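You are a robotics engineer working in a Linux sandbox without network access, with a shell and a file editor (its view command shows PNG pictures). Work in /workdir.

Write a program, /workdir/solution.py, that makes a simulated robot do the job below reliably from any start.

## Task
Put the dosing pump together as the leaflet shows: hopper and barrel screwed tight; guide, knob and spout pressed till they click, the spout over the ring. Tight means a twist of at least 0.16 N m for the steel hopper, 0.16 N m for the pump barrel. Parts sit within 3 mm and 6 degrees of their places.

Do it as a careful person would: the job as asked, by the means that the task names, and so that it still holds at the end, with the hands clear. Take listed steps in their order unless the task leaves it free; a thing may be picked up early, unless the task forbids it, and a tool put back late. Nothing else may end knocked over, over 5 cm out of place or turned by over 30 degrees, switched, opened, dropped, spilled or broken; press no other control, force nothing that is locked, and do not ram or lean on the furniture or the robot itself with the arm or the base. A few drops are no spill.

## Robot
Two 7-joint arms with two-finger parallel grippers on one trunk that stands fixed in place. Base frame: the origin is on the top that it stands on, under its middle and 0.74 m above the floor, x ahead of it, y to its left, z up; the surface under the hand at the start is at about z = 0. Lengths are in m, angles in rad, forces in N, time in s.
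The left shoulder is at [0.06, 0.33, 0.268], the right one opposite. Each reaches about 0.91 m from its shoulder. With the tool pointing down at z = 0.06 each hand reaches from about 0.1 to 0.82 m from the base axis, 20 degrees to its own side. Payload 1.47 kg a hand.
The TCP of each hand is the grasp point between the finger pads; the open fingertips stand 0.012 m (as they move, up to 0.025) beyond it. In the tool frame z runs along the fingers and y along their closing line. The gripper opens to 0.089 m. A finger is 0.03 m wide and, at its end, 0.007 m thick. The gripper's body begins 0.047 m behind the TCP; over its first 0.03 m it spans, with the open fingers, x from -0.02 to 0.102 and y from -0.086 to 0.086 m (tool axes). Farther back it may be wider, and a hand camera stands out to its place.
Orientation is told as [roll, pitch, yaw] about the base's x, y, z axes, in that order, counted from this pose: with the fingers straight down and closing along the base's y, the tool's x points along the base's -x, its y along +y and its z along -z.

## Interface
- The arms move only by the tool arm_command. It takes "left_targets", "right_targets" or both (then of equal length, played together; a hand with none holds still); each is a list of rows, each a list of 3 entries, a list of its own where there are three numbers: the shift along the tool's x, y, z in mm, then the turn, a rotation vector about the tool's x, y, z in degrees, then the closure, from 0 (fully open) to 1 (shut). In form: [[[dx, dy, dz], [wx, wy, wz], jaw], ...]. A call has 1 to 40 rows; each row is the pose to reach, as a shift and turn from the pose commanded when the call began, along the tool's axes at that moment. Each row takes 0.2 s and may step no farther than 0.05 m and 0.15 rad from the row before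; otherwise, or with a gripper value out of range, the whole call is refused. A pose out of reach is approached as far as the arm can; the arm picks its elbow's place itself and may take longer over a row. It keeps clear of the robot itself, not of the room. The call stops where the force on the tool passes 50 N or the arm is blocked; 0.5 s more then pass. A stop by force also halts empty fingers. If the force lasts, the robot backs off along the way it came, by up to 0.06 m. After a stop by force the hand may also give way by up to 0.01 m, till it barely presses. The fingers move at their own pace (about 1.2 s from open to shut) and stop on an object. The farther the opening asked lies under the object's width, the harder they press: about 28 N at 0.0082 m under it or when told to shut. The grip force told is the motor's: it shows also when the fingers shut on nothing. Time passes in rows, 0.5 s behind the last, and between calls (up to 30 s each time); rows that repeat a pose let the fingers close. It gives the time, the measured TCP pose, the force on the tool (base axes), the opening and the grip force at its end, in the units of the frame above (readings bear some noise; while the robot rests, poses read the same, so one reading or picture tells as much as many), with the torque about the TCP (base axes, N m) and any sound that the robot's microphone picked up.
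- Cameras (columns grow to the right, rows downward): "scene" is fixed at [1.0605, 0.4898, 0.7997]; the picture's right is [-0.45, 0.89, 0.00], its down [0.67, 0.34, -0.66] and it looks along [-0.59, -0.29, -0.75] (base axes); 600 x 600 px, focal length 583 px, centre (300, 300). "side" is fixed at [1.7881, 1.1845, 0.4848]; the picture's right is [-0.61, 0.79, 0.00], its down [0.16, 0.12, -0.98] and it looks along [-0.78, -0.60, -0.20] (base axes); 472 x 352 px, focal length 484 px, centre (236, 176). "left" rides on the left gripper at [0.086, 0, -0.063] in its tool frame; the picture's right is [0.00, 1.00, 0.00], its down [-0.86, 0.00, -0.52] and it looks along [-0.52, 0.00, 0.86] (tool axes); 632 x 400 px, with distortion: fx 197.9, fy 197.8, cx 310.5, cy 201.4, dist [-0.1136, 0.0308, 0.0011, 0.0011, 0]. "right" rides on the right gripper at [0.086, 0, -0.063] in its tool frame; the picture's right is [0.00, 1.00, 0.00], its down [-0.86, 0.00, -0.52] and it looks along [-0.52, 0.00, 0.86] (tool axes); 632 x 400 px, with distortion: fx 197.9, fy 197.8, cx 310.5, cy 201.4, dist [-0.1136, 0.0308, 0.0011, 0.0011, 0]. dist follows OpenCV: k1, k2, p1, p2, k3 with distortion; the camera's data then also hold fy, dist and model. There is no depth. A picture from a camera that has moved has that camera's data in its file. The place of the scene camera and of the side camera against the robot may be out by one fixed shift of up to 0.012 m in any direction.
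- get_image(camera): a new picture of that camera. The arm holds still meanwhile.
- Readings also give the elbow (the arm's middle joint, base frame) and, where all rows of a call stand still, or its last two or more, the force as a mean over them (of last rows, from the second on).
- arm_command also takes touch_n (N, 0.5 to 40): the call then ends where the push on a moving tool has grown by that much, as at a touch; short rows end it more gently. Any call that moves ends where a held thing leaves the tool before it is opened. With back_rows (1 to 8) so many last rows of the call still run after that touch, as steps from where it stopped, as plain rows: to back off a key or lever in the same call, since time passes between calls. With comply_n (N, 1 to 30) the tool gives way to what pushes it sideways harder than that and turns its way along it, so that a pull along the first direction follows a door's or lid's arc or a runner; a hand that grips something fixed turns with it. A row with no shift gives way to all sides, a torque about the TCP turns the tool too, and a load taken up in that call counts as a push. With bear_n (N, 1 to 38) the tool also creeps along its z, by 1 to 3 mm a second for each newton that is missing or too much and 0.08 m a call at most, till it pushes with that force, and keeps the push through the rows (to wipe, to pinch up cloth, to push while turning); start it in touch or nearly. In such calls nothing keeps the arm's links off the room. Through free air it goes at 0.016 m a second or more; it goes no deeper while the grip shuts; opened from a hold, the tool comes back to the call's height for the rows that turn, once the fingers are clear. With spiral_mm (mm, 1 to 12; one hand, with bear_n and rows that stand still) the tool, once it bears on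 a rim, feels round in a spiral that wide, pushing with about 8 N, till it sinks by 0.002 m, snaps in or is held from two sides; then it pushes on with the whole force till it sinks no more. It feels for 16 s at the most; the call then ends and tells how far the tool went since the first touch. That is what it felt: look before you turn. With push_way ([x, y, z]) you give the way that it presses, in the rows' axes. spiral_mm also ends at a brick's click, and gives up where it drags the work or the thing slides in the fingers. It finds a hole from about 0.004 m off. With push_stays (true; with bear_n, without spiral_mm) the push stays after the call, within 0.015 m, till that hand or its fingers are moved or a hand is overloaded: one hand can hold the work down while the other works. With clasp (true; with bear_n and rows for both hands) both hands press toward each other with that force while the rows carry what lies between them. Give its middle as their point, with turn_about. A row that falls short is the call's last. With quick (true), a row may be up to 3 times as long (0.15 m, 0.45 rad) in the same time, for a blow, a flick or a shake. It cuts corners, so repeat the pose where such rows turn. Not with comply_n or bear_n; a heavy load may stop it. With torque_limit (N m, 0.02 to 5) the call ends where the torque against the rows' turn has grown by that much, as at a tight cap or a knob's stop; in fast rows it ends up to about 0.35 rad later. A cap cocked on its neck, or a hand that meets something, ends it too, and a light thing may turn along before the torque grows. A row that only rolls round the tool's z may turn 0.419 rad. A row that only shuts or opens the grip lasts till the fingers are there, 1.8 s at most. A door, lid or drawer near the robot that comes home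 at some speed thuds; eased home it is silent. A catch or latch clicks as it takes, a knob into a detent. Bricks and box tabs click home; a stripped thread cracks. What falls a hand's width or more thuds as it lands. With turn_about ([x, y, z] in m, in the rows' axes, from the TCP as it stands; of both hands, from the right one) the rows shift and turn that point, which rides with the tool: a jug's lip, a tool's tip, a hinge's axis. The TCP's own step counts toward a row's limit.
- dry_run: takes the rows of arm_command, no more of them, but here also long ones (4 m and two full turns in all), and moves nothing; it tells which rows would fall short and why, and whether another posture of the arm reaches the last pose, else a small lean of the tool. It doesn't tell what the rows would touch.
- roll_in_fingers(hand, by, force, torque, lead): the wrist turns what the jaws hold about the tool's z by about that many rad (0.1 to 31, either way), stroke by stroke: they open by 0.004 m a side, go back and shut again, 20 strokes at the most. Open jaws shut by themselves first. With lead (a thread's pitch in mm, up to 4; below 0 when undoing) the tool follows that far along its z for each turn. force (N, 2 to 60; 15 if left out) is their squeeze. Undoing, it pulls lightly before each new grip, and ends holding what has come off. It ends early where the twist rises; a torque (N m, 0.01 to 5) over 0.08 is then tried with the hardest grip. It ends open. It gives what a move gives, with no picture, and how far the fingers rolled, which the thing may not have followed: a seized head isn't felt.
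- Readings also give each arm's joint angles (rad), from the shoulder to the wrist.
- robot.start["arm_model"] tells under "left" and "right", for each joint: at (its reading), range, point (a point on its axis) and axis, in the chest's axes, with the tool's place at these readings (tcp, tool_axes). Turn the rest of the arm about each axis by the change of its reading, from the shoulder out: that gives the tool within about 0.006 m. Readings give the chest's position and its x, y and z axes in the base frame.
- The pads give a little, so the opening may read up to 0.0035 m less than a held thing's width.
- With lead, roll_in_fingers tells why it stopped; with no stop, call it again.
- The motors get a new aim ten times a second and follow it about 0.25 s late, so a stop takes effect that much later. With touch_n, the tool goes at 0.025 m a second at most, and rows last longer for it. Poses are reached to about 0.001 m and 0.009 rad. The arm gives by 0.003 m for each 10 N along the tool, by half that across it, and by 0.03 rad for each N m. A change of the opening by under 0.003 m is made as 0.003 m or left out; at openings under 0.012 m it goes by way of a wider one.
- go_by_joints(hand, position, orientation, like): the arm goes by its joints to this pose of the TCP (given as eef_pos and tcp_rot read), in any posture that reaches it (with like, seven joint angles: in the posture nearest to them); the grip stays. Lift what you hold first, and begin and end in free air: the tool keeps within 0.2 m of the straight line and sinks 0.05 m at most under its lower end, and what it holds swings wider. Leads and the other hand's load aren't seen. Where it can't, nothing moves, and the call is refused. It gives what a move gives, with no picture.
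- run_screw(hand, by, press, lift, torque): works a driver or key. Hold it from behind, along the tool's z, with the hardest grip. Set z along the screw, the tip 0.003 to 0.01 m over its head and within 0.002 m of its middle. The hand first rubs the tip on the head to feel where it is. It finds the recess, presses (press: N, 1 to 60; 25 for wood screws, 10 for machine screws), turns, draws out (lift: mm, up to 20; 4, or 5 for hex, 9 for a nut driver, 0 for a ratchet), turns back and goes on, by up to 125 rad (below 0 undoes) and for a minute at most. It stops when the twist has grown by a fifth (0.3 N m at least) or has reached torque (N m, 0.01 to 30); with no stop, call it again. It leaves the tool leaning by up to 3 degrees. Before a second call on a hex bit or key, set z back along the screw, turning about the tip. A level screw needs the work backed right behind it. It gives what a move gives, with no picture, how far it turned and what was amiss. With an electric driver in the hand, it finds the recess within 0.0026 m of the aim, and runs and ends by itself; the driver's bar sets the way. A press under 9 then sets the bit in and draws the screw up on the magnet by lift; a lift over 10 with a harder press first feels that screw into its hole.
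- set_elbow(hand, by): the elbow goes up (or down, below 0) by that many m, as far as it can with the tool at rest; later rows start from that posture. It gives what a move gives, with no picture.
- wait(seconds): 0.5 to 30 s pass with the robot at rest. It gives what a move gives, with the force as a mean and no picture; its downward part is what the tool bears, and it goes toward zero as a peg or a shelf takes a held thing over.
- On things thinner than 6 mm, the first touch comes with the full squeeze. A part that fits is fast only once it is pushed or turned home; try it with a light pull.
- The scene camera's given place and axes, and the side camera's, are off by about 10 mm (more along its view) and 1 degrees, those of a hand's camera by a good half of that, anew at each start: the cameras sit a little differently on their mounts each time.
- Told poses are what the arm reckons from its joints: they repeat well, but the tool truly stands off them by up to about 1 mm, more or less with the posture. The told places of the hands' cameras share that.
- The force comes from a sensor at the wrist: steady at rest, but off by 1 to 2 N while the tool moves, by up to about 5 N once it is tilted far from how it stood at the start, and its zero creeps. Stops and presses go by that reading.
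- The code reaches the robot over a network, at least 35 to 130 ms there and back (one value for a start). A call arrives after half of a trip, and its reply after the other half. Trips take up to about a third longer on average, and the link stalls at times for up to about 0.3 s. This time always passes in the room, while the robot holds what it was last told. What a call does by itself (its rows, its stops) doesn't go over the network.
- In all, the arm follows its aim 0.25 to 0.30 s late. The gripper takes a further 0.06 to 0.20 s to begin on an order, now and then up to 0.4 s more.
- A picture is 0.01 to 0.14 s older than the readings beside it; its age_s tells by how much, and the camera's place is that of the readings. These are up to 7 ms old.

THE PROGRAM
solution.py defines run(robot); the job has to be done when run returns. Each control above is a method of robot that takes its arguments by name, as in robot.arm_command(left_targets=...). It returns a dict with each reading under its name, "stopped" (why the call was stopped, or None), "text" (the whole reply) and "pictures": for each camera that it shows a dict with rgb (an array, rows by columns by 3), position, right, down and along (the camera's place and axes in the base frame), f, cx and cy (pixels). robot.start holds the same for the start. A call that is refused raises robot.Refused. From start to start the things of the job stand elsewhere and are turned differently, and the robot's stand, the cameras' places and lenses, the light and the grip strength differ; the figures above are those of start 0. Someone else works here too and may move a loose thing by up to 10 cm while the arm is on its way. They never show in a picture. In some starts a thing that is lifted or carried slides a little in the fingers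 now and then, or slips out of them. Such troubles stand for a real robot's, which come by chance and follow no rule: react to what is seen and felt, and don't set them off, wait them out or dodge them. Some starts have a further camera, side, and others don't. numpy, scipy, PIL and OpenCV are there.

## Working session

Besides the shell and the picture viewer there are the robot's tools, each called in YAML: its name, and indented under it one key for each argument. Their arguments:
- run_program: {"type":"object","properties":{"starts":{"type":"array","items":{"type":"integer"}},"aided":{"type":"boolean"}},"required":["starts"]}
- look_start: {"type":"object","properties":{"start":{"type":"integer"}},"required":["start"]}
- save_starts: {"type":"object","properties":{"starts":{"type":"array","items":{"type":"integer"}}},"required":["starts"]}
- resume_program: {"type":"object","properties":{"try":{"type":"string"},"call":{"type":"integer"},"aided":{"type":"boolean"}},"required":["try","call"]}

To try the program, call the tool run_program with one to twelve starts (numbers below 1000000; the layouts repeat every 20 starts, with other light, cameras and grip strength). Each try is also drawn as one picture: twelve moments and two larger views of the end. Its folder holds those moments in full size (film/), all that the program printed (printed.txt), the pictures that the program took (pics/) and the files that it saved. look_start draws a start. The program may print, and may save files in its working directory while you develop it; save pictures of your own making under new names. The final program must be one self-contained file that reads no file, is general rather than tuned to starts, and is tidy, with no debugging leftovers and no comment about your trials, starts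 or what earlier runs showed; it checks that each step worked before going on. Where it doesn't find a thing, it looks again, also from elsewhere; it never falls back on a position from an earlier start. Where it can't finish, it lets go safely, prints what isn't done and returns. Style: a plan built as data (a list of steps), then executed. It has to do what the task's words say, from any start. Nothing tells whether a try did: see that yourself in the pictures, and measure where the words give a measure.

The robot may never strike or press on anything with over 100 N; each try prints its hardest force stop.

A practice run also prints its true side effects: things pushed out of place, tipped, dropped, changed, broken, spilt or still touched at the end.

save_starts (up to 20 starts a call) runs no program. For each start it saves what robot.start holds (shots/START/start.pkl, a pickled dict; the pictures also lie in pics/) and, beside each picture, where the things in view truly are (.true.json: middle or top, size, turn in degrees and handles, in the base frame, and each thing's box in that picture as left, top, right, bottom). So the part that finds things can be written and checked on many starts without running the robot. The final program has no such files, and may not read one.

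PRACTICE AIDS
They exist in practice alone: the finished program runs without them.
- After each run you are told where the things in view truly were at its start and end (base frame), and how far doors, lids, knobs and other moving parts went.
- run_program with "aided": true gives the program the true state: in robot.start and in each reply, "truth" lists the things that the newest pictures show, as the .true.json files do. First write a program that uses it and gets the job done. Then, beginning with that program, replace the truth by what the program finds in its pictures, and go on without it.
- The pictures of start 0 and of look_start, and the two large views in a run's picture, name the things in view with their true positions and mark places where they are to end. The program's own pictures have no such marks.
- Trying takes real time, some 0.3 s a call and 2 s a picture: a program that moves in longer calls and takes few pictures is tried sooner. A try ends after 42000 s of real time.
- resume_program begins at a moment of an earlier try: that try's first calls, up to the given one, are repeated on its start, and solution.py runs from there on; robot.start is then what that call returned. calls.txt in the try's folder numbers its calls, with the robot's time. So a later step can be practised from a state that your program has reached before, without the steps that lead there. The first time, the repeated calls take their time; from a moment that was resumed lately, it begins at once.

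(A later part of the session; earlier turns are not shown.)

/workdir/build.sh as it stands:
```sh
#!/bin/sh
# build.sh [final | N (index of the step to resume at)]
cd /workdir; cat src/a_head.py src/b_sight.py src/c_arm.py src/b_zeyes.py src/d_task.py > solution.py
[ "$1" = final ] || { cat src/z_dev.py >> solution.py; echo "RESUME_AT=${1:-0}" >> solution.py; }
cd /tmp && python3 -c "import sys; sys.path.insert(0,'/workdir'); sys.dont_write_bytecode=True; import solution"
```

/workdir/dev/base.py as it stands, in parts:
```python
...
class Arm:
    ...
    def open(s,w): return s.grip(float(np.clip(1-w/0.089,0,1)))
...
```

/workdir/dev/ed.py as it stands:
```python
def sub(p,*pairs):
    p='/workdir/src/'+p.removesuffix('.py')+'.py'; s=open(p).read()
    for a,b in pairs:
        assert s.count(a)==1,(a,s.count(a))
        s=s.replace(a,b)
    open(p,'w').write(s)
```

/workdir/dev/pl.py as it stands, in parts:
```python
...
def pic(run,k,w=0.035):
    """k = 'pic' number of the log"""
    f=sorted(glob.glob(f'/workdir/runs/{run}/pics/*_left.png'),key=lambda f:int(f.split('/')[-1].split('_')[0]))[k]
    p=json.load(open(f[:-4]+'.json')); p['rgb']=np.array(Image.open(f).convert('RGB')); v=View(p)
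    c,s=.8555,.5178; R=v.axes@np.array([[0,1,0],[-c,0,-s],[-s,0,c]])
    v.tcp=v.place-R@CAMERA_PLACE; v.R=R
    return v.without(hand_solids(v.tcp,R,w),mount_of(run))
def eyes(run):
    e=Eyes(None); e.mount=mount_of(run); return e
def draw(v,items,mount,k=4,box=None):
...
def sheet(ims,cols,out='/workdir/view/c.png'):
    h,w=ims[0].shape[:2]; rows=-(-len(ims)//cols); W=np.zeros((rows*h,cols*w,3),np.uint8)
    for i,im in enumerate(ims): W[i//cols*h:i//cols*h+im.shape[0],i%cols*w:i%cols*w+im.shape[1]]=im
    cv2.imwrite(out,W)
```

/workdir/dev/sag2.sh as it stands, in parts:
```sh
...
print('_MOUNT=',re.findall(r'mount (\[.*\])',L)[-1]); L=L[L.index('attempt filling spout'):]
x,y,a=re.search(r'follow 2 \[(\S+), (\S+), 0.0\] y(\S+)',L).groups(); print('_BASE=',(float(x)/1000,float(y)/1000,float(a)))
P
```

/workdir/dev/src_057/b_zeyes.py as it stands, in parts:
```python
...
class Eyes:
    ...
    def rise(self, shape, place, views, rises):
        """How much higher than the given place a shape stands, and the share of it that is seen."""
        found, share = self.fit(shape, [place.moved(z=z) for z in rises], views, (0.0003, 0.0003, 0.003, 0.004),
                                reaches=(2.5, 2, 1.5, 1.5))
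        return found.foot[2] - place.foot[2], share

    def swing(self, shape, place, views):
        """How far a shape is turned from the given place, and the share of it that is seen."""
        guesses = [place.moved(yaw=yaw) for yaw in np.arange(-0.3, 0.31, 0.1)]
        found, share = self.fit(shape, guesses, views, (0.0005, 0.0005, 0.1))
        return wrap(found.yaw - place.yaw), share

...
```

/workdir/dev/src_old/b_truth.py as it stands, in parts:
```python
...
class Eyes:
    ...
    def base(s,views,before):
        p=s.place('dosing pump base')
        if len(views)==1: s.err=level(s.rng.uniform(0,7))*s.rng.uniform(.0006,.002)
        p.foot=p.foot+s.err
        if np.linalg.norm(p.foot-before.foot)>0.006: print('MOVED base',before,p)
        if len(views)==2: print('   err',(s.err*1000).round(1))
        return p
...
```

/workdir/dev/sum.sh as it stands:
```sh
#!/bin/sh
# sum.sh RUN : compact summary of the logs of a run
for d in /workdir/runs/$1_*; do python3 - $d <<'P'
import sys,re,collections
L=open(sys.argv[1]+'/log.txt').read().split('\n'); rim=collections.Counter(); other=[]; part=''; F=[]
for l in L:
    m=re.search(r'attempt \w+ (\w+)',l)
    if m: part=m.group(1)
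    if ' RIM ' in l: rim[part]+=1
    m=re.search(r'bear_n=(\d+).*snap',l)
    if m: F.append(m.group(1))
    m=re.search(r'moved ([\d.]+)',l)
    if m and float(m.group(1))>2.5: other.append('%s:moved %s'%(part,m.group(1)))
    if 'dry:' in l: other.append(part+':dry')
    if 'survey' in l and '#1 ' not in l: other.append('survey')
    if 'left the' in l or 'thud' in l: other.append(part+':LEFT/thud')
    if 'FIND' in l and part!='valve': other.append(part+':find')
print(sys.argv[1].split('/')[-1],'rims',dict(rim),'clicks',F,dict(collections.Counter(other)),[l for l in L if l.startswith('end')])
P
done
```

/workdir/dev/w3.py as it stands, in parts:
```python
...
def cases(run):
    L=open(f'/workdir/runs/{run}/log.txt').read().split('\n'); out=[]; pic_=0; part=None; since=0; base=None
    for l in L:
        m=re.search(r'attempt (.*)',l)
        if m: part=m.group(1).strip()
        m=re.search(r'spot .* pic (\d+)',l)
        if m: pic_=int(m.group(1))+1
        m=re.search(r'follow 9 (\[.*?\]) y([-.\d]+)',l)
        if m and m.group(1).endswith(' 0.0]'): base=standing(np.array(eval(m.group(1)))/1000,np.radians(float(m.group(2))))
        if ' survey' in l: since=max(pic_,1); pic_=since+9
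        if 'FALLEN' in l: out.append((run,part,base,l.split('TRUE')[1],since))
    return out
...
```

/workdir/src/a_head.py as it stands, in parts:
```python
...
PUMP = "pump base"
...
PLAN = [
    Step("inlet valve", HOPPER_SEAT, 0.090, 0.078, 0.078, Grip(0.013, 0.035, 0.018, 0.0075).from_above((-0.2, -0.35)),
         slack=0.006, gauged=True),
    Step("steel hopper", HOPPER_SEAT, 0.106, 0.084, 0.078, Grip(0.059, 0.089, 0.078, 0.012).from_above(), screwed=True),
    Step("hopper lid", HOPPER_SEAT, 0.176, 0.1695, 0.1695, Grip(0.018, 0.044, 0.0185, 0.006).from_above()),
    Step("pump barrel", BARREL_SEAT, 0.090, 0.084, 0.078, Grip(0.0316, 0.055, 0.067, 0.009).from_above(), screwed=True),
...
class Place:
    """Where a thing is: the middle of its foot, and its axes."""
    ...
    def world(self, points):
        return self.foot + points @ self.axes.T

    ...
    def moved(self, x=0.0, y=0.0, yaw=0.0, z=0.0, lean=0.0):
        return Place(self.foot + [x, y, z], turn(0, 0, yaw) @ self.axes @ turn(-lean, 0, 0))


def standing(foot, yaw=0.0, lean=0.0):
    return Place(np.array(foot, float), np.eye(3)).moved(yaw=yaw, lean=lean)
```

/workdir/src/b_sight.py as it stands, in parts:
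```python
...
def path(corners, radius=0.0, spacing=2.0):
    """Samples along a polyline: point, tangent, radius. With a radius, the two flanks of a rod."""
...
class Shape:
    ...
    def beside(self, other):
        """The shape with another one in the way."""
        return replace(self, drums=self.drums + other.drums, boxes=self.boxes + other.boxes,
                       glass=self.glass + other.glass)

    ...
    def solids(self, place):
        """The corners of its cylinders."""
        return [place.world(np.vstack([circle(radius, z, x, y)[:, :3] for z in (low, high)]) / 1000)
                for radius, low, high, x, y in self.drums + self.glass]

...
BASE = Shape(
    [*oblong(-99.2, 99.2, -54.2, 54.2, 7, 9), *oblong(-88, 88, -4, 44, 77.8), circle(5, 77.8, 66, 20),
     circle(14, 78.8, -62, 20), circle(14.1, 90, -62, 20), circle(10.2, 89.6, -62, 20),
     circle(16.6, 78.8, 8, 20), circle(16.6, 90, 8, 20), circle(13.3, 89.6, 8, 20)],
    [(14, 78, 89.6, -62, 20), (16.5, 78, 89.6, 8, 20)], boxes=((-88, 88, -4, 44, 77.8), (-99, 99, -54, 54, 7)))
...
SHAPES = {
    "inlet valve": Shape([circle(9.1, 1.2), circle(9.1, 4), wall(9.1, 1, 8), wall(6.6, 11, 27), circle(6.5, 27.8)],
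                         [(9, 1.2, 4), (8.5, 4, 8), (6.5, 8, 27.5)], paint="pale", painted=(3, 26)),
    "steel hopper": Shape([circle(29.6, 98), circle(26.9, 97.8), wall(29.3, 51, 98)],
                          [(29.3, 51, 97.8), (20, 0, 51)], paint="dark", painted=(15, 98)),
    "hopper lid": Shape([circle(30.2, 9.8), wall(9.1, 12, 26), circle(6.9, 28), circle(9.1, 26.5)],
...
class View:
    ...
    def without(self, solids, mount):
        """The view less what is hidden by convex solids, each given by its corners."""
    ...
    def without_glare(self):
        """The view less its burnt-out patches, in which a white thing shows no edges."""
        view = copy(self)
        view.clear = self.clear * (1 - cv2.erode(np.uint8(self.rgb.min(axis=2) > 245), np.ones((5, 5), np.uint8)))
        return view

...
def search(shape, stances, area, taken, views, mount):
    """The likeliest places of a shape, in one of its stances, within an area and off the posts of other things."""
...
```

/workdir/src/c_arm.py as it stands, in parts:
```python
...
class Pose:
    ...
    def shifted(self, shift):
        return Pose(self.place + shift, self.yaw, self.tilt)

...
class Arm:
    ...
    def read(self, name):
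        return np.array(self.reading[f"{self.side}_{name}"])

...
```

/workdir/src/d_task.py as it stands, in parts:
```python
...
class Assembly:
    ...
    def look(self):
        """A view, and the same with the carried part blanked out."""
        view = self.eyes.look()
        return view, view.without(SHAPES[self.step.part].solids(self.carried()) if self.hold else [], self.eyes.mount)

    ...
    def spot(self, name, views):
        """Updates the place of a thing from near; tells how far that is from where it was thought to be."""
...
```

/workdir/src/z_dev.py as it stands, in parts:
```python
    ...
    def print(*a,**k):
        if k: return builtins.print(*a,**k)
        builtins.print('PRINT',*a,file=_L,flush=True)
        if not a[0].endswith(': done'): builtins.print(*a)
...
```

```bash
cd /workdir; ./build.sh && rm -rf dev/src_067 && cp -r src dev/src_067
```

```text
(no output)
```

run_program:
  starts: [87,98,100,96]
  aided: true

```text
start 87: the program ran to its end; ended at 689 s after 394 calls; force stops 0; side effects: none; picture: runs/068_start87/film.png
truly, at the start (base frame, m): dosing pump base middle [0.561, 0.207, 0.045], turned 116.0 degrees; inlet valve middle [0.744, 0.318, 0.018], turned 174.0 degrees; pump piston middle [0.332, 0.168, 0.056], turned 179.0 degrees; hopper lid middle [0.823, 0.295, 0.018], turned 174.0 degrees; steel hopper middle [0.807, 0.191, 0.053], turned 174.0 degrees; pump barrel middle [0.252, 0.169, 0.042], turned 179.0 degrees; rod guide middle [0.335, 0.233, 0.012], turned 179.0 degrees; piston knob middle [0.335, 0.3, 0.016], turned 179.0 degrees; filling spout middle [0.258, 0.297, 0.052], turned 179.0 degrees; dosing pump leaflet middle [0.4, -0.063, 0.133], turned 173.0 degrees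; washed pump tray middle [0.293, 0.228, 0.02], turned 179.0 degrees
truly, at the end (base frame, m): dosing pump base middle [0.561, 0.207, 0.045], turned 116.0 degrees; inlet valve middle [0.571, 0.142, 0.092], turned 152.0 degrees; pump piston middle [0.54, 0.205, 0.13], turned -32.0 degrees; hopper lid middle [0.57, 0.142, 0.183], turned 157.0 degrees; steel hopper middle [0.57, 0.143, 0.127], turned 173.0 degrees; pump barrel middle [0.539, 0.205, 0.116], turned -14.0 degrees; rod guide middle [0.539, 0.205, 0.152], turned -11.0 degrees; piston knob middle [0.54, 0.205, 0.186], turned -58.0 degrees; filling spout middle [0.534, 0.268, 0.091], turned 117.0 degrees; washed pump tray middle [0.293, 0.228, 0.02], turned 179.0 degrees; dosing pump leaflet middle [0.4, -0.063, 0.133], turned 173.0 degrees; washed hopper tray middle [0.783, 0.249, 0.006], turned 174.0 degrees

start 98: the program ran to its end; ended at 684 s after 376 calls; force stops 0; side effects: none; picture: runs/068_start98/film.png
truly, at the start (base frame, m): dosing pump base middle [0.48, 0.183, 0.045], turned 91.0 degrees; inlet valve middle [0.674, 0.301, 0.018], turned -172.0 degrees; pump piston middle [0.325, 0.17, 0.056], turned 180.0 degrees; hopper lid middle [0.755, 0.297, 0.018], turned -172.0 degrees; steel hopper middle [0.764, 0.192, 0.053], turned -172.0 degrees; pump barrel middle [0.245, 0.17, 0.042], turned 180.0 degrees; rod guide middle [0.327, 0.235, 0.012], turned 180.0 degrees; piston knob middle [0.327, 0.302, 0.016], turned 180.0 degrees; filling spout middle [0.25, 0.298, 0.052], turned 180.0 degrees; dosing pump leaflet middle [0.461, -0.098, 0.133], turned 166.0 degrees; washed pump tray middle [0.285, 0.23, 0.02], turned 180.0 degrees; washed hopper tray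 middle [0.727, 0.243, 0.006], turned -172.0 degrees
truly, at the end (base frame, m): dosing pump base middle [0.48, 0.183, 0.045], turned 91.0 degrees; inlet valve middle [0.461, 0.122, 0.092], turned -6.0 degrees; pump piston middle [0.46, 0.191, 0.13], turned -34.0 degrees; hopper lid middle [0.461, 0.121, 0.183], turned 163.0 degrees; steel hopper middle [0.461, 0.121, 0.127], turned -180.0 degrees; pump barrel middle [0.46, 0.191, 0.116], turned -38.0 degrees; rod guide middle [0.46, 0.191, 0.152], turned -36.0 degrees; piston knob middle [0.46, 0.191, 0.186], turned -95.0 degrees; filling spout middle [0.481, 0.249, 0.091], turned 91.0 degrees; washed pump tray middle [0.285, 0.229, 0.02], turned -180.0 degrees; dosing pump leaflet middle [0.461, -0.098, 0.133], turned 166.0 degrees; washed hopper tray middle [0.727, 0.243, 0.006], turned -172.0 degrees

start 100: the program ran to its end; ended at 650 s after 368 calls; force stops 0; side effects: none; picture: runs/068_start100/film.png
truly, at the start (base frame, m): dosing pump base middle [0.517, 0.175, 0.045], turned 13.0 degrees; inlet valve middle [0.754, 0.334, 0.018], turned 174.0 degrees; pump piston middle [0.325, 0.17, 0.056], turned 180.0 degrees; hopper lid middle [0.832, 0.311, 0.018], turned 174.0 degrees; steel hopper middle [0.816, 0.207, 0.053], turned 174.0 degrees; pump barrel middle [0.245, 0.17, 0.042], turned 180.0 degrees; rod guide middle [0.327, 0.235, 0.012], turned 180.0 degrees; piston knob middle [0.327, 0.302, 0.016], turned 180.0 degrees; filling spout middle [0.25, 0.298, 0.052], turned 180.0 degrees; dosing pump leaflet middle [0.645, -0.049, 0.133], turned 170.0 degrees; washed pump tray middle [0.285, 0.23, 0.02], turned 180.0 degrees
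truly, at the end (base frame, m): dosing pump base middle [0.517, 0.175, 0.045], turned 13.0 degrees; inlet valve middle [0.452, 0.18, 0.092], turned 151.0 degrees; pump piston middle [0.52, 0.196, 0.13], turned -135.0 degrees; hopper lid middle [0.452, 0.18, 0.183], turned 154.0 degrees; steel hopper middle [0.452, 0.18, 0.127], turned 174.0 degrees; pump barrel middle [0.52, 0.196, 0.116], turned -116.0 degrees; rod guide middle [0.52, 0.196, 0.152], turned -100.0 degrees; piston knob middle [0.52, 0.196, 0.186], turned -160.0 degrees; filling spout middle [0.581, 0.187, 0.091], turned 12.0 degrees; washed hopper tray middle [0.792, 0.265, 0.006], turned 174.0 degrees; dosing pump leaflet middle [0.645, -0.049, 0.133], turned 170.0 degrees; washed pump tray middle [0.285, 0.23, 0.02], turned -180.0 degrees

start 96: the program ran to its end; ended at 697 s after 403 calls; force stops 0; side effects: none; picture: runs/068_start96/film.png
truly, at the start (base frame, m): dosing pump base middle [0.556, 0.172, 0.045], turned 86.0 degrees; inlet valve middle [0.722, 0.334, 0.018], turned -175.0 degrees; pump piston middle [0.325, 0.17, 0.056], turned 180.0 degrees; hopper lid middle [0.803, 0.325, 0.018], turned -175.0 degrees; steel hopper middle [0.806, 0.22, 0.053], turned -175.0 degrees; pump barrel middle [0.245, 0.17, 0.042], turned 180.0 degrees; rod guide middle [0.327, 0.235, 0.012], turned 180.0 degrees; piston knob middle [0.327, 0.302, 0.016], turned 180.0 degrees; filling spout middle [0.25, 0.298, 0.052], turned 180.0 degrees; dosing pump leaflet middle [0.446, -0.068, 0.133], turned -173.0 degrees; washed pump tray middle [0.285, 0.23, 0.02], turned 180.0 degrees
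truly, at the end (base frame, m): dosing pump base middle [0.556, 0.172, 0.045], turned 86.0 degrees; inlet valve middle [0.531, 0.112, 0.092], turned 161.0 degrees; pump piston middle [0.537, 0.181, 0.13], turned -60.0 degrees; hopper lid middle [0.532, 0.111, 0.183], turned 161.0 degrees; steel hopper middle [0.532, 0.111, 0.127], turned 176.0 degrees; pump barrel middle [0.537, 0.181, 0.116], turned -43.0 degrees; rod guide middle [0.537, 0.181, 0.152], turned -42.0 degrees; piston knob middle [0.537, 0.181, 0.186], turned -86.0 degrees; filling spout middle [0.563, 0.238, 0.091], turned 87.0 degrees; washed pump tray middle [0.285, 0.23, 0.02], turned 180.0 degrees; dosing pump leaflet middle [0.446, -0.068, 0.133], turned -173.0 degrees; washed hopper tray middle [0.772, 0.273, 0.006], turned -175.0 degrees
```

```bash
cd /workdir; dev/sum.sh 068; cat /tmp/chk.py | head -40; for s in 87 98 100 96; do echo == $s; grep -n "share 0\.[0-3]" runs/068_start$s/log.txt | cut -c1-130 | head -12; done
```

```text
068_start100 rims {} clicks ['31', '25', '18'] {'survey': 1} ['end calls 368 t 650.5 cpu 76']
068_start87 rims {'guide': 2} clicks ['25', '18', '18'] {'survey': 1} ['end calls 394 t 689.0 cpu 77']
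068_start96 rims {'spout': 7} clicks ['18', '25', '18'] {'survey': 1, 'hopper:find': 1, 'piston:find': 1} ['end calls 403 t 697.3 cpu 82']
068_start98 rims {} clicks ['25', '31', '18'] {'survey': 1, 'valve:moved 97.3': 1, 'hopper:find': 1, 'barrel:find': 1, 'piston:find': 2, 'spout:find': 1} ['end calls 376 t 683.7 cpu 87']
import numpy as np
# base(x,y,yaw), valve, piston, lid, hopper, barrel, guide, knob, spout(x,y,z,yaw)
D={84:[(516,222,114),(524,157,92),(495,221,130),(523,158,183),(523,157,127),(494,221,116),(494,221,152),(495,221,186),(491,283,91,115)],
85:[(503,235,-111),(544,285,92),(520,220,130),(544,285,183),(544,286,127),(519,220,116),(519,220,152),(520,220,186),(477,174,91,-111)],
86:[(562,224,-102),(595,280,92),(580,212,130),(594,280,183),(594,281,127),(580,212,116),(580,212,152),(580,212,186),(545,160,91,-102)],
87:[(561,207,116),(570,142,92),(540,205,130),(570,142,183),(570,142,127),(539,205,116),(539,205,152),(540,205,186),(534,268,91,117)],
88:[(448,204,4),(385,220,92),(455,225,130),(386,220,183),(385,220,127),(455,225,116),(455,225,152),(455,225,186),(514,207,91,3)],
90:[(516,254,64),(472,207,92),(501,271,130),(471,208,183),(471,207,127),(501,270,116),(501,270,152),(501,271,186),(547,311,91,61)],
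91:[(549,169,-69),(545,234,92),(571,169,130),(545,235,183),(545,234,127),(570,169,116),(570,169,152),(571,169,186),(570,107,91,-70)],
92:[(492,211,-53),(471,272,92),(513,216,130),(471,272,183),(471,272,127),(513,216,116),(513,216,152),(513,216,186),(529,156,91,-54)],
93:[(526,221,-22),(477,263,92),(542,236,130),(477,263,183),(476,263,127),(541,236,116),(541,236,152),(542,236,186),(586,194,91,-24)],
94:[(518,195,-60),(503,258,92),(539,198,130),(504,258,183),(504,259,127),(539,198,116),(539,198,152),(539,198,186),(548,137,91,-61)]}
W=[(-62,20,92),(8,20,130),(-62,20,183),(-62,20,127),(8,20,116),(8,20,152),(8,20,186),(66,-3,91)]
for n,(b,*P) in D.items():
    a=np.radians(b[2]); R=np.array([[np.cos(a),-np.sin(a)],[np.sin(a),np.cos(a)]])
    print(n,[round(float(np.linalg.norm(np.r_[R.T@(np.array(p[:2])-b[:2])-w[:2],p[2]-w[2]])),1) for p,w in zip(P,W)],'spout turn',P[-1][3]-b[2])
== 87
37:     follow 2 [744.6, 319.1, 4.0] y-0.0 share 0.39
55:     rise 0.5 share 0.37 TRUE [571.0, 142.0] y152.0 t0 z[78.0, 106.0]
74:     follow 2 [562.3, 208.9, 0.0] y115.9 share 0.27
116:     follow 2 [561.8, 208.2, 0.0] y115.7 share 0.39
186:     follow 2 [561.4, 208.7, 0.0] y115.9 share 0.31
283:     follow 2 [258.6, 274.3, 24.5] y179.4 share 0.37
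302:     swing 1.7 share 0.23 TRUE [535.0, 268.0] y116.0 t2 z[64.0, 120.0]
305:     swing 1.3 share 0.26 TRUE [535.0, 268.0] y116.0 t2 z[64.0, 120.0]
313:     swing 1.9 share 0.28 TRUE [534.0, 268.0] y117.0 t0 z[64.0, 118.0]
== 98
12:     FIND [479.9, 183.7, 0.0] y90.8 lean 0 share 0.39
35:     follow 1 [671.7, 302.0, 4.0] y0.0 share 0.35
36:     FIND [671.7, 302.0, 4.0] y0.0 lean 0 share 0.35
38:     follow 1 [668.1, 302.7, 4.0] y0.0 share 0.06
64:     rise -0.0 share 0.28 TRUE [462.0, 121.0] y-6.0 t0 z[78.0, 106.0]
79:     follow 1 [479.6, 183.7, 0.0] y90.8 share 0.38
80:     FIND [482.5, 72.0, 0.0] y91.6 lean 0 share 0.16
150:     FIND [357.7, 73.3, 0.0] y-147.0 lean 0 share 0.20
163:     rise -0.7 share 0.31 TRUE [460.0, 191.0] y-47.0 t0 z[84.0, 159.0]
179:     rise -0.1 share 0.30 TRUE [460.0, 191.0] y-38.0 t0 z[78.0, 153.0]
193:     follow 1 [479.4, 184.2, 0.0] y91.0 share 0.37
194:     FIND [479.4, 184.2, 0.0] y91.0 lean 0 share 0.37
== 100
== 96
71:     FIND [535.8, 47.6, 0.0] y26.7 lean 0 share 0.19
153:     rise 0.5 share 0.33 TRUE [537.0, 181.0] y-52.0 t0 z[84.0, 159.0]
168:     rise -0.3 share 0.33 TRUE [537.0, 181.0] y-43.0 t0 z[78.0, 153.0]
182:     follow 1 [555.8, 172.0, 0.0] y86.3 share 0.39
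183:     FIND [555.8, 172.0, 0.0] y86.3 lean 0 share 0.39
194:     rise -0.7 share 0.38 TRUE [536.0, 181.0] y-61.0 t0 z[78.0, 182.0]
316:     swing 3.5 share 0.39 TRUE [564.0, 239.0] y89.0 t3 z[63.0, 120.0]
```

View /workdir/runs/068_start87/film.png

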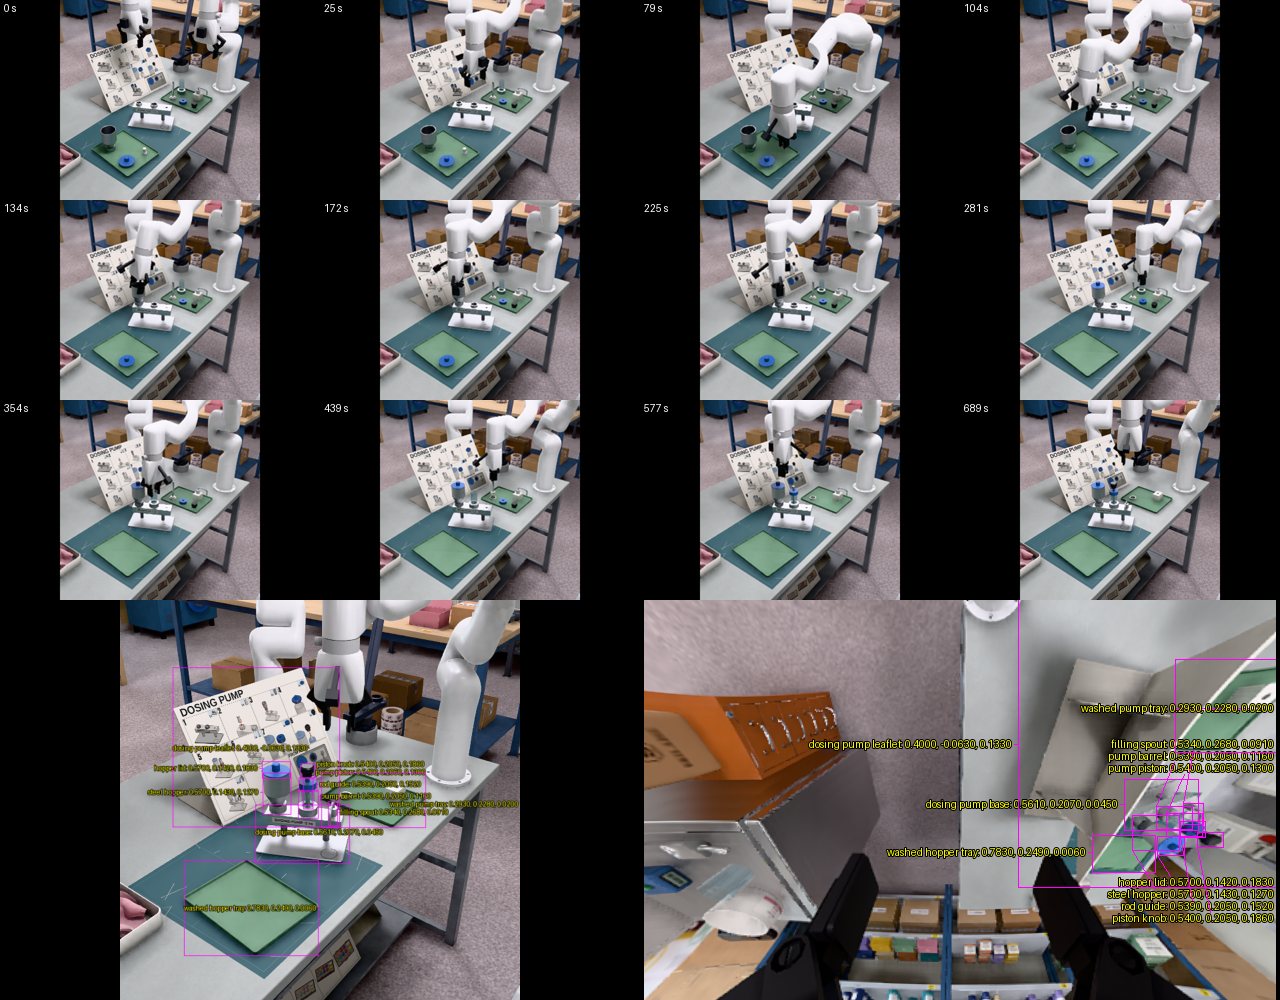

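```bash
cd /workdir && sed -n '/^class View/,/^def search/p' src/b_sight.py; cat dev/pl.py; sed -n 296,316p runs/068_start87/log.txt | cut -c1-150; ls runs/068_start87/pics | tail -8; grep "mount" runs/068_start87/log.txt
```

```text
class View:
    """A picture of the hand camera, prepared for finding edges and colours in it."""

    def __init__(self, picture):
        self.rgb = picture["rgb"]
        self.place = np.array(picture["position"], float)
        self.axes = np.array([picture["right"], picture["down"], picture["along"]], float).T
        self.lens = np.array([[picture["f"], 0, picture["cx"]], [0, picture["fy"], picture["cy"]], [0, 0, 1]])
        self.distortion = np.array(picture["dist"], float)
        self.clear = np.pad(np.ones(np.subtract(self.rgb.shape[:2], 8), np.uint8), 4)

        fine = cv2.resize(self.rgb.astype(np.float32) / 255, None, fx=2, fy=2, interpolation=cv2.INTER_CUBIC)
        fine = cv2.GaussianBlur(fine, (0, 0), 1.0)
        slope = cv2.Sobel(fine, -1, 1, 0, scale=0.25) + 1j * cv2.Sobel(fine, -1, 0, 1, scale=0.25)
        light = cv2.GaussianBlur(fine.mean(axis=2), (0, 0), 6) + 0.15
        edges = (slope ** 2).mean(axis=2) / light ** 2  # doubled angles: dark to bright counts like bright to dark
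        self.edges = np.dstack([edges.real, edges.imag]).astype(np.float32)
        evened = self.edges / (np.abs(edges) + 0.05 ** 2)[..., None]
        rough = cv2.resize(evened, None, fx=0.5, fy=0.5, interpolation=cv2.INTER_AREA)
        self.rough = cv2.GaussianBlur(rough, (0, 0), 0.7).view(np.complex64)[..., 0]

        red, green, blue = np.moveaxis(cv2.GaussianBlur(self.rgb.astype(np.float32), (0, 0), 1.0) + 10, -1, 0)
        grey = ramp((np.maximum(green, blue) - red) / np.maximum(red, 70), 0.35, 0.17)
        washed_out_blue = ramp(blue, 245, 258) * ramp(blue - red, 20, 45)
        self.paints = {"blue": np.maximum(ramp(blue / green, 1.15, 1.4), washed_out_blue),
                       "pale": grey * ramp(green, 50, 80), "dark": grey * ramp(green, 160, 100), "grey": grey}

    def camera(self, mount):
        """The camera's place and axes, given how it sits off its told place: a shift and a turn."""
        return self.place + self.axes @ mount[:3], self.axes @ turn(*mount[3:])

    def pixels(self, points, mount):
        """Where points show, as column + 1j * row."""
        place, axes = self.camera(mount)
        local = (points - place) @ axes
        flat = (local[..., 0] + 1j * local[..., 1]) / np.maximum(local[..., 2], 1e-4)
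        k1, k2, p1, p2, _ = self.distortion
        square = flat.real ** 2 + flat.imag ** 2
        stretch = 1 + square * (k1 + k2 * square) + 2 * (p2 * flat.real + p1 * flat.imag)
        flat = flat * stretch + (p2 + 1j * p1) * square
        return flat.real * self.lens[0, 0] + self.lens[0, 2] + 1j * (flat.imag * self.lens[1, 1] + self.lens[1, 2])

    def cells(self, pixels):
        rows, columns = self.clear.shape
        return (np.clip(pixels.imag + 0.5, 0, rows - 1).astype(int),
                np.clip(pixels.real + 0.5, 0, columns - 1).astype(int))

    def without(self, solids, mount):
        """The view less what is hidden by convex solids, each given by its corners."""
        view = copy(self)
        view.clear = self.clear.copy()
        for corners in solids:
            pixels = self.pixels(corners, mount)
            hull = cv2.convexHull(np.clip(np.c_[pixels.real, pixels.imag], -3000, 3000).round().astype(np.int32))
            cv2.fillConvexPoly(view.clear, hull, 0)
            cv2.polylines(view.clear, [hull], True, 0, 3)
        return view

    def without_glare(self):
        """The view less its burnt-out patches, in which a white thing shows no edges."""
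        view = copy(self)
        view.clear = self.clear * (1 - cv2.erode(np.uint8(self.rgb.min(axis=2) > 245), np.ones((5, 5), np.uint8)))
        return view

    def outline(self, shape, place, mount):
        """A shape's visible edge points in its own frame, their pixels and the normals there."""
        points, tangents = shape.outline(place.local(self.camera(mount)[0]))
        pixels = self.pixels(place.world(points), mount)
        ahead = self.pixels(place.world(points + 1e-4 * tangents), mount) - pixels
        return points, pixels, 1j * ahead / np.maximum(np.abs(ahead), 1e-9)

    def nearest_edges(self, pixels, normals, reach):
        """How far along each normal the likeliest edge lies, and how clear it is."""
        steps = np.arange(-np.ceil(2 * reach) - 1, np.ceil(2 * reach) + 2) / 2
        at = (2 * (pixels[:, None] + normals[:, None] * steps) + 0.5 + 0.5j).astype(np.complex64)
        edges = cv2.remap(self.edges, at.real.copy(), at.imag.copy(), cv2.INTER_LINEAR).view(np.complex64)[..., 0]
        strength = np.sqrt(np.maximum((edges * normals[:, None].conj() ** 2).real, 0))
        before, here, after = strength[:, :-2], strength[:, 1:-1], strength[:, 2:]
        peaks = (here > before) & (here >= after)
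        best = np.arange(len(pixels)), np.argmax(peaks * here * np.exp(-2 * (steps[1:-1] / reach) ** 2), axis=1)
        between = (after - before)[best] / np.maximum(2 * here - before - after, 1e-6)[best]
        clearness = peaks[best] * here[best] ** 2 / (here[best] ** 2 + 0.04 ** 2)
        return steps[1:-1][best[1]] + np.clip(between, -1, 1) / 4, clearness


def adjust(sightings, spread, reaches=(4, 3, 2.5, 2, 1.5, 1.5, 1.5)):
    """Fits parameters, zero at first and about as large as spread, so that outlines fall on edges.

    sightings(parameters) lists (view, shape, place, mount). Gives the parameters and the share of the
    outlines that lies on edges."""
    spread = np.array(spread)
    x = np.zeros(len(spread))
    for reach in reaches:
        nudged = [sightings(spread * (x + 0.01 * step)) for step in np.eye(len(x))]
        slopes, offsets, clearness = [np.zeros((0, len(x)))], [[]], [[]]
        for index, (view, shape, place, mount) in enumerate(sightings(spread * x)):
            points, pixels, normals = view.outline(shape, place, mount)
            seen = view.clear[view.cells(pixels)] > 0
            if seen.sum() > 5:
                points, pixels, normals = points[seen], pixels[seen], normals[seen]
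                moved = np.array([view.pixels(other[index][2].world(points), other[index][3]) for other in nudged])
                slopes.append(100 * ((moved - pixels) * normals.conj()).real.T)
                for found, values in zip((offsets, clearness), view.nearest_edges(pixels, normals, reach)):
                    found.append(values)
        slopes, offsets, clearness = (np.concatenate(values) for values in (slopes, offsets, clearness))
        step = np.zeros(len(x))
        for _ in range(4):
            weights = clearness / (1 + ((offsets - slopes @ step) / (0.4 * reach)) ** 2)
            information = slopes.T @ (slopes * weights[:, None]) + np.eye(len(x))
            step = np.linalg.solve(information, slopes.T @ (weights * offsets) - x)
        x += step
    share = np.sum(clearness * np.exp(-0.5 * (offsets / 0.7) ** 2)) / (len(offsets) + 10)
    return spread * x, share


def colouring(shape, place, views, mount):
    """How well a shape shows its colour at a place, from 0 to 1."""
    if not shape.paint:
        return 1.0
    spots = [(view, view.cells(view.pixels(place.world(shape.spots), mount))) for view in views]
    shown = sum(np.sum(view.paints[shape.paint][cells] * view.clear[cells]) for view, cells in spots)
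    return ramp((shown + 1) / (sum(view.clear[cells].sum() for view, cells in spots) + 1), 0.0, 0.5)


def likeness(shape, place, shifts, views, mount):
    """For each shift of a place: how much the pictures look like the shape standing there, from 0 to 1."""
    edges, colours, counts = np.zeros((3, len(shifts)))
    for view in views:
        if np.linalg.norm(view.place - place.foot) > SIGHT:
            continue
        points, _, normals = view.outline(shape, place, mount)
        sparse = slice(None, None, max(1, len(points) // 60))
        cells = view.cells(view.pixels(place.world(points[sparse]) + shifts[:, None], mount))
        seen = view.clear[cells].mean(axis=1)
        weight = ramp(seen, 0.4, 0.8) / np.linalg.norm(view.place - place.foot)
        along = np.maximum((view.rough[cells] * normals[sparse].conj() ** 2).real, 0)
        edges += weight * (along * view.clear[cells]).mean(axis=1) / np.maximum(seen, 0.01)
        cells = view.cells(view.pixels(place.world(shape.spots) + shifts[:, None], mount))
        colours += weight * (view.paints[shape.paint][cells].mean(axis=1) if shape.paint else 1)
        counts += weight
    return edges * colours / (counts + 0.5) ** 2


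def search(shape, stances, area, taken, views, mount):
"""load(run) -> views of a run's left pictures (fingers masked), with the run's final mount"""
import sys,glob,json,re,time; sys.dont_write_bytecode=True
from PIL import Image
exec(''.join(open(f'/workdir/src/{n}.py').read() for n in ('a_head','b_sight','c_arm','b_zeyes')),globals())
np.set_printoptions(precision=1,suppress=True,linewidth=190)
def hand_solids(p,R,w):
    tip,h=fingertip(w),w/2
    links=([(h,tip),(h+.007,tip),(h+.012,tip-.03),(h,tip-.035)],[(h,tip-.03),(h+.013,tip-.025),(h+.038,tip-.04),(h+.045,tip-.06),(.07,-.05),(h,-.05)],[(0,-.04),(.09,-.04),(0,-.06),(.09,-.06)])
    return [p+np.array([(x,side*y,z) for y,z in link for x in (-.015,.015)])@R.T for link in links for side in (-1,1)]
def mount_of(run):
    return np.array(eval(re.findall(r'mount (\[.*\])',open(f'/workdir/runs/{run}/log.txt').read())[-1]))/1000
def pic(run,k,w=0.035):
    """k = 'pic' number of the log"""
    f=sorted(glob.glob(f'/workdir/runs/{run}/pics/*_left.png'),key=lambda f:int(f.split('/')[-1].split('_')[0]))[k]
    p=json.load(open(f[:-4]+'.json')); p['rgb']=np.array(Image.open(f).convert('RGB')); v=View(p)
    c,s=.8555,.5178; R=v.axes@np.array([[0,1,0],[-c,0,-s],[-s,0,c]])
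    v.tcp=v.place-R@CAMERA_PLACE; v.R=R
    return v.without(hand_solids(v.tcp,R,w),mount_of(run))
def eyes(run):
    e=Eyes(None); e.mount=mount_of(run); return e
def draw(v,items,mount,k=4,box=None):
    im=cv2.resize(v.rgb,None,fx=k,fy=k,interpolation=cv2.INTER_CUBIC)[...,::-1].copy()
    m=cv2.resize(v.clear,None,fx=k,fy=k,interpolation=cv2.INTER_NEAREST)==0; im[m]=im[m]//2+np.array([0,0,60],np.uint8)
    P=[]
    for shape,place in items:
        _,px,n=v.outline(shape,place,mount); P+=list(px)
        for p in px: cv2.circle(im,(int(((p.real+.5)*k-.5)*16),int(((p.imag+.5)*k-.5)*16)),14,(0,0,255),-1,cv2.LINE_AA,4)
    if box:
        c=np.mean(P); x=int(np.clip(c.real*k-box/2,0,im.shape[1]-box)); y=int(np.clip(c.imag*k-box/2,0,im.shape[0]-box)); im=im[y:y+box,x:x+box]
    return im
def sheet(ims,cols,out='/workdir/view/c.png'):
    h,w=ims[0].shape[:2]; rows=-(-len(ims)//cols); W=np.zeros((rows*h,cols*w,3),np.uint8)
    for i,im in enumerate(ims): W[i//cols*h:i//cols*h+im.shape[0],i%cols*w:i%cols*w+im.shape[1]]=im
    cv2.imwrite(out,W)
   #367 t651 touch_=3 p [503.8, 256.7, 110.2] rot [-0.0, 0.55, -2.99] F [-1.5, 0.7, 0.7] Tz -0.03 w18.9 foot [514.4, 258.4, 64.7] w 5 (left hand): the
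    DOWN filling spout [514.4, 258.4, 64.7] seat [514.3, 258.5, 65.0] TRUE [535.0, 268.0] y117.0 t1 z[65.0, 120.0] [-0.54, -1.29, 0.13]
#369 press 
#369 inspect 
     follow 1 [561.2, 208.1, 0.0] y116.1 share 0.63
    spot pump base pic 54 moved 0.2 TRUE [561.0, 207.0] y116.0 t0 z[0.0, 90.0]
     swing 1.7 share 0.23 TRUE [535.0, 268.0] y116.0 t2 z[64.0, 120.0]
     follow 1 [561.2, 208.0, 0.0] y116.3 share 0.67
    spot pump base pic 55 moved 0.4 TRUE [561.0, 207.0] y116.0 t0 z[0.0, 90.0]
     swing 1.3 share 0.26 TRUE [535.0, 268.0] y116.0 t2 z[64.0, 120.0]
   #385 t677 touch_=4 p [502.6, 252.4, 126.5] rot [-0.01, 0.58, -2.68] F [-1.5, 0.5, 0.7] Tz -0.04 w6.4  w 3 (left hand): the force on the too 
   #386 t678 bear_n=10 comply=2 p [503.4, 252.0, 125.6] rot [-0.0, 0.59, -2.68] F [-2.4, 1.4, 9.4] Tz 0.00 w6.4   
   #387 t680 bear_n=18 comply=2 p [501.0, 252.1, 123.8] rot [0.0, 0.62, -2.67] F [-5.9, 1.7, 16.6] Tz 0.03 w6.4   ['heard: snap']
   #388 t681 touch_=2 p [501.0, 252.1, 123.9] rot [-0.0, 0.61, -2.67] F [2.3, -0.1, 0.2] Tz -0.07 w6.4  w 2 (left hand): the force on the too 
#391 inspect 
     follow 1 [561.7, 208.1, 0.0] y116.0 share 0.62
    spot pump base pic 56 moved 0.9 TRUE [561.0, 207.0] y116.0 t0 z[0.0, 90.0]
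     swing 1.9 share 0.28 TRUE [534.0, 268.0] y117.0 t0 z[64.0, 118.0]
PRINT filling spout: done
#393 withdraw 
end calls 394 t 689.0 cpu 77
408_left.json
408_left.png
416_left.json
416_left.png
418_left.json
418_left.png
439_left.json
439_left.png
  mount [4.0, -0.5, -4.0, -2.6, 0.0, -8.0]
  mount [4.0, -0.5, -4.0, -2.6, 0.0, -8.0]
```

```bash
cd /workdir && cat > /tmp/g1.py <<'P'
exec(open('/workdir/dev/pl.py').read())
def pump_before(n):
    s=BASE
    for st in PLAN[:n]: s=s+SHAPES[st.part].shifted((*st.seat,st.home))
    return s
ims=[]
for run,ks,b in (('068_start87',(-3,-2,-1),(.5612,.2081,116.1)),('068_start96',(-2,-1),(.5558,.172,86.3)),('068_start98',(-2,-1),(.4796,.1837,90.9))):
    e=eyes(run); base=standing([b[0],b[1],0],np.radians(b[2])); st=PLAN[7]
    for k in ks:
        v=pic(run,k,0.04); z=st.home
        seat=Place(base.world(np.array([*st.seat,z])),base.axes)
        part=SHAPES[st.part].beside(pump_before(7).shifted((*-np.array(st.seat),-z)))
        out=[]
        for vv in (v,v.without_glare()):
            a,s=e.swing(part,seat,[vv]); out.append('%.1f %.2f'%(np.degrees(a),s))
            out.append('(wrong %.2f %.2f)'%tuple(e.swing(part,seat.moved(yaw=y),[vv])[1] for y in (1.0,-1.0)))
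        print(run,k,out)
        if run.endswith('87'): ims.append(draw(v.without_glare(),[(part,seat)],e.mount,4,480))
sheet(ims,3)
P
python3 /tmp/g1.py
```

```text
068_start87 -3 ['1.8 0.24', '(wrong 0.12 0.05)', '1.8 0.33', '(wrong 0.23 0.15)']
068_start87 -2 ['1.4 0.27', '(wrong 0.20 0.19)', '1.4 0.38', '(wrong 0.32 0.38)']
068_start87 -1 ['1.6 0.29', '(wrong 0.14 0.13)', '1.6 0.44', '(wrong 0.28 0.33)']
068_start96 -2 ['2.9 0.39', '(wrong 0.15 0.17)', '2.9 0.45', '(wrong 0.15 0.24)']
068_start96 -1 ['1.1 0.51', '(wrong 0.19 0.24)', '1.1 0.51', '(wrong 0.19 0.24)']
068_start98 -2 ['0.4 0.40', '(wrong 0.15 0.22)', '0.4 0.40', '(wrong 0.15 0.22)']
068_start98 -1 ['0.4 0.47', '(wrong 0.17 0.27)', '0.4 0.47', '(wrong 0.17 0.27)']
```

View /workdir/view/c.png

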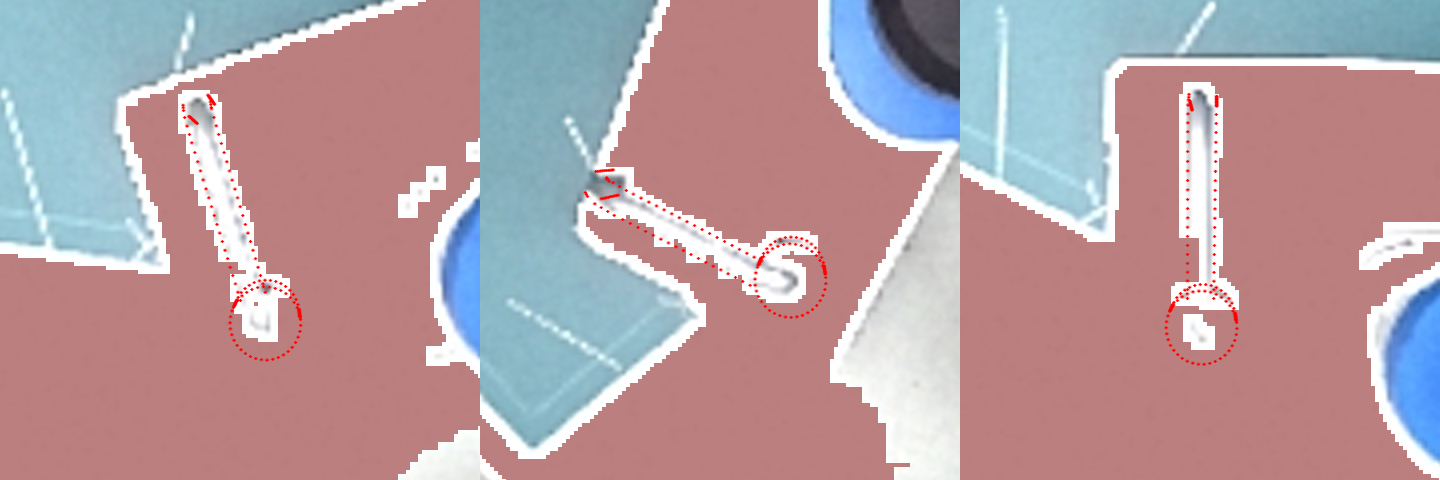

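```bash
cd /workdir && cat > /tmp/g2.py <<'P'
exec(open('/workdir/dev/pl.py').read())
def pump_before(n):
    s=BASE
    for st in PLAN[:n]: s=s+SHAPES[st.part].shifted((*st.seat,st.home))
    return s
for run in ('068_start87','068_start96','068_start98'):
    L=open(f'/workdir/runs/{run}/log.txt').read().split('\n'); e=eyes(run); n=-1; names=[s.part for s in PLAN]
    for i,l in enumerate(L):
        m=re.search(r'attempt (.*)',l)
        if m: n=names.index(m.group(1).strip())
        if ' rise ' in l and 'spot pump' in L[i-1] and any('inspect' in x for x in L[i-4:i]):
            k=int(re.search(r'pic (\d+)',L[i-1]).group(1)); x,y,a=map(float,re.search(r'\[(\S+), (\S+), 0.0\] y(\S+)',[q for q in L[:i] if 'follow' in q][-1]).groups())
            st=PLAN[n]; z=float(re.search(r' z\[(\S+),',l).group(1))/1000
            base=standing([x/1000,y/1000,0],np.radians(a)); seat=Place(base.world(np.array([*st.seat,z])),base.axes)
            part=SHAPES[st.part].beside(pump_before(n).shifted((*-np.array(st.seat),-z))); v=pic(run,k,st.width+.01)
            print(run,st.part,l.split('TRUE')[0].strip(),['%.1f %.2f'%(1000*r,s) for r,s in (e.rise(part,seat,[vv],np.arange(-.006,.013,.002)) for vv in (v,v.without_glare()))])
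P
python3 /tmp/g2.py
```

```text
068_start87 inlet valve rise 0.5 share 0.37 ['0.4 0.37', '0.4 0.40']
068_start87 steel hopper rise 0.4 share 0.63 ['0.3 0.63', '0.3 0.63']
068_start87 steel hopper rise -0.0 share 0.65 ['-0.1 0.65', '-0.1 0.67']
068_start87 hopper lid rise 0.4 share 0.56 ['0.9 0.56', '0.9 0.56']
068_start87 pump barrel rise -0.0 share 0.52 ['-0.1 0.52', '-0.1 0.52']
068_start87 pump barrel rise 0.4 share 0.43 ['0.4 0.42', '0.4 0.43']
068_start87 pump piston rise 3.4 share 0.45 ['3.5 0.45', '3.5 0.45']
068_start87 rod guide rise -0.3 share 0.75 ['-0.3 0.75', '-0.3 0.75']
068_start87 rod guide rise -0.5 share 0.73 ['-0.5 0.73', '-0.5 0.73']
068_start87 piston knob rise 0.9 share 0.62 ['0.9 0.62', '0.9 0.62']
068_start87 piston knob rise 1.1 share 0.60 ['1.0 0.60', '1.0 0.60']
068_start96 inlet valve rise -0.0 share 0.46 ['0.0 0.46', '0.0 0.46']
068_start96 steel hopper rise 0.7 share 0.70 ['0.6 0.70', '0.6 0.70']
068_start96 steel hopper rise -0.3 share 0.69 ['-0.3 0.69', '-0.3 0.69']
068_start96 hopper lid rise -1.4 share 0.62 ['-0.7 0.62', '-0.7 0.62']
068_start96 pump barrel rise 0.5 share 0.33 ['0.5 0.33', '0.5 0.33']
068_start96 pump barrel rise -0.3 share 0.33 ['-0.3 0.33', '-0.3 0.33']
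068_start96 pump piston rise -0.7 share 0.38 ['-0.6 0.38', '-0.6 0.38']
068_start96 rod guide rise -0.5 share 0.71 ['-0.4 0.70', '-0.4 0.70']
068_start96 rod guide rise -0.7 share 0.72 ['-0.7 0.72', '-0.7 0.72']
068_start96 piston knob rise 0.4 share 0.62 ['0.5 0.62', '0.5 0.62']
068_start96 piston knob rise -0.1 share 0.61 ['-0.1 0.61', '-0.1 0.61']
068_start98 inlet valve rise -0.0 share 0.28 ['0.1 0.28', '0.1 0.28']
068_start98 steel hopper rise 0.3 share 0.68 ['0.3 0.68', '0.3 0.68']
068_start98 steel hopper rise -0.4 share 0.60 ['-0.4 0.60', '-0.4 0.60']
068_start98 hopper lid rise -0.8 share 0.55 ['-0.2 0.55', '-0.2 0.55']
068_start98 pump barrel rise -0.7 share 0.31 ['-0.7 0.31', '-0.7 0.31']
068_start98 pump barrel rise -0.1 share 0.30 ['-0.2 0.30', '-0.2 0.30']
068_start98 pump piston rise -0.6 share 0.39 ['-0.6 0.38', '-0.6 0.38']
068_start98 rod guide rise -1.0 share 0.74 ['-1.0 0.74', '-1.0 0.74']
068_start98 rod guide rise -0.8 share 0.72 ['-0.8 0.72', '-0.8 0.72']
068_start98 piston knob rise -0.7 share 0.61 ['-0.6 0.61', '-0.6 0.61']
068_start98 piston knob rise -0.6 share 0.59 ['-0.6 0.59', '-0.6 0.59']
```

```bash
cd /workdir && python3 - <<'P'
import sys; sys.path.insert(0,'dev')
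from ed import sub
sub('d_task',('''            view = self.eyes.look()
            self.spot(PUMP, [view.without(SHAPES[step.part].solids(self.seat(z)), self.eyes.mount)])
''','''            view = self.eyes.look()
            self.spot(PUMP, [view.without(SHAPES[step.part].solids(self.seat(z)), self.eyes.mount)])
            views = [view.without_glare()]
'''),("self.eyes.rise(part, self.seat(z), [view], np.arange(-0.006","self.eyes.rise(part, self.seat(z), views, np.arange(-0.006"),
("self.eyes.swing(part, self.seat(z), [view])","self.eyes.swing(part, self.seat(z), views)"))
P
./build.sh
```

```text
(no output)
```

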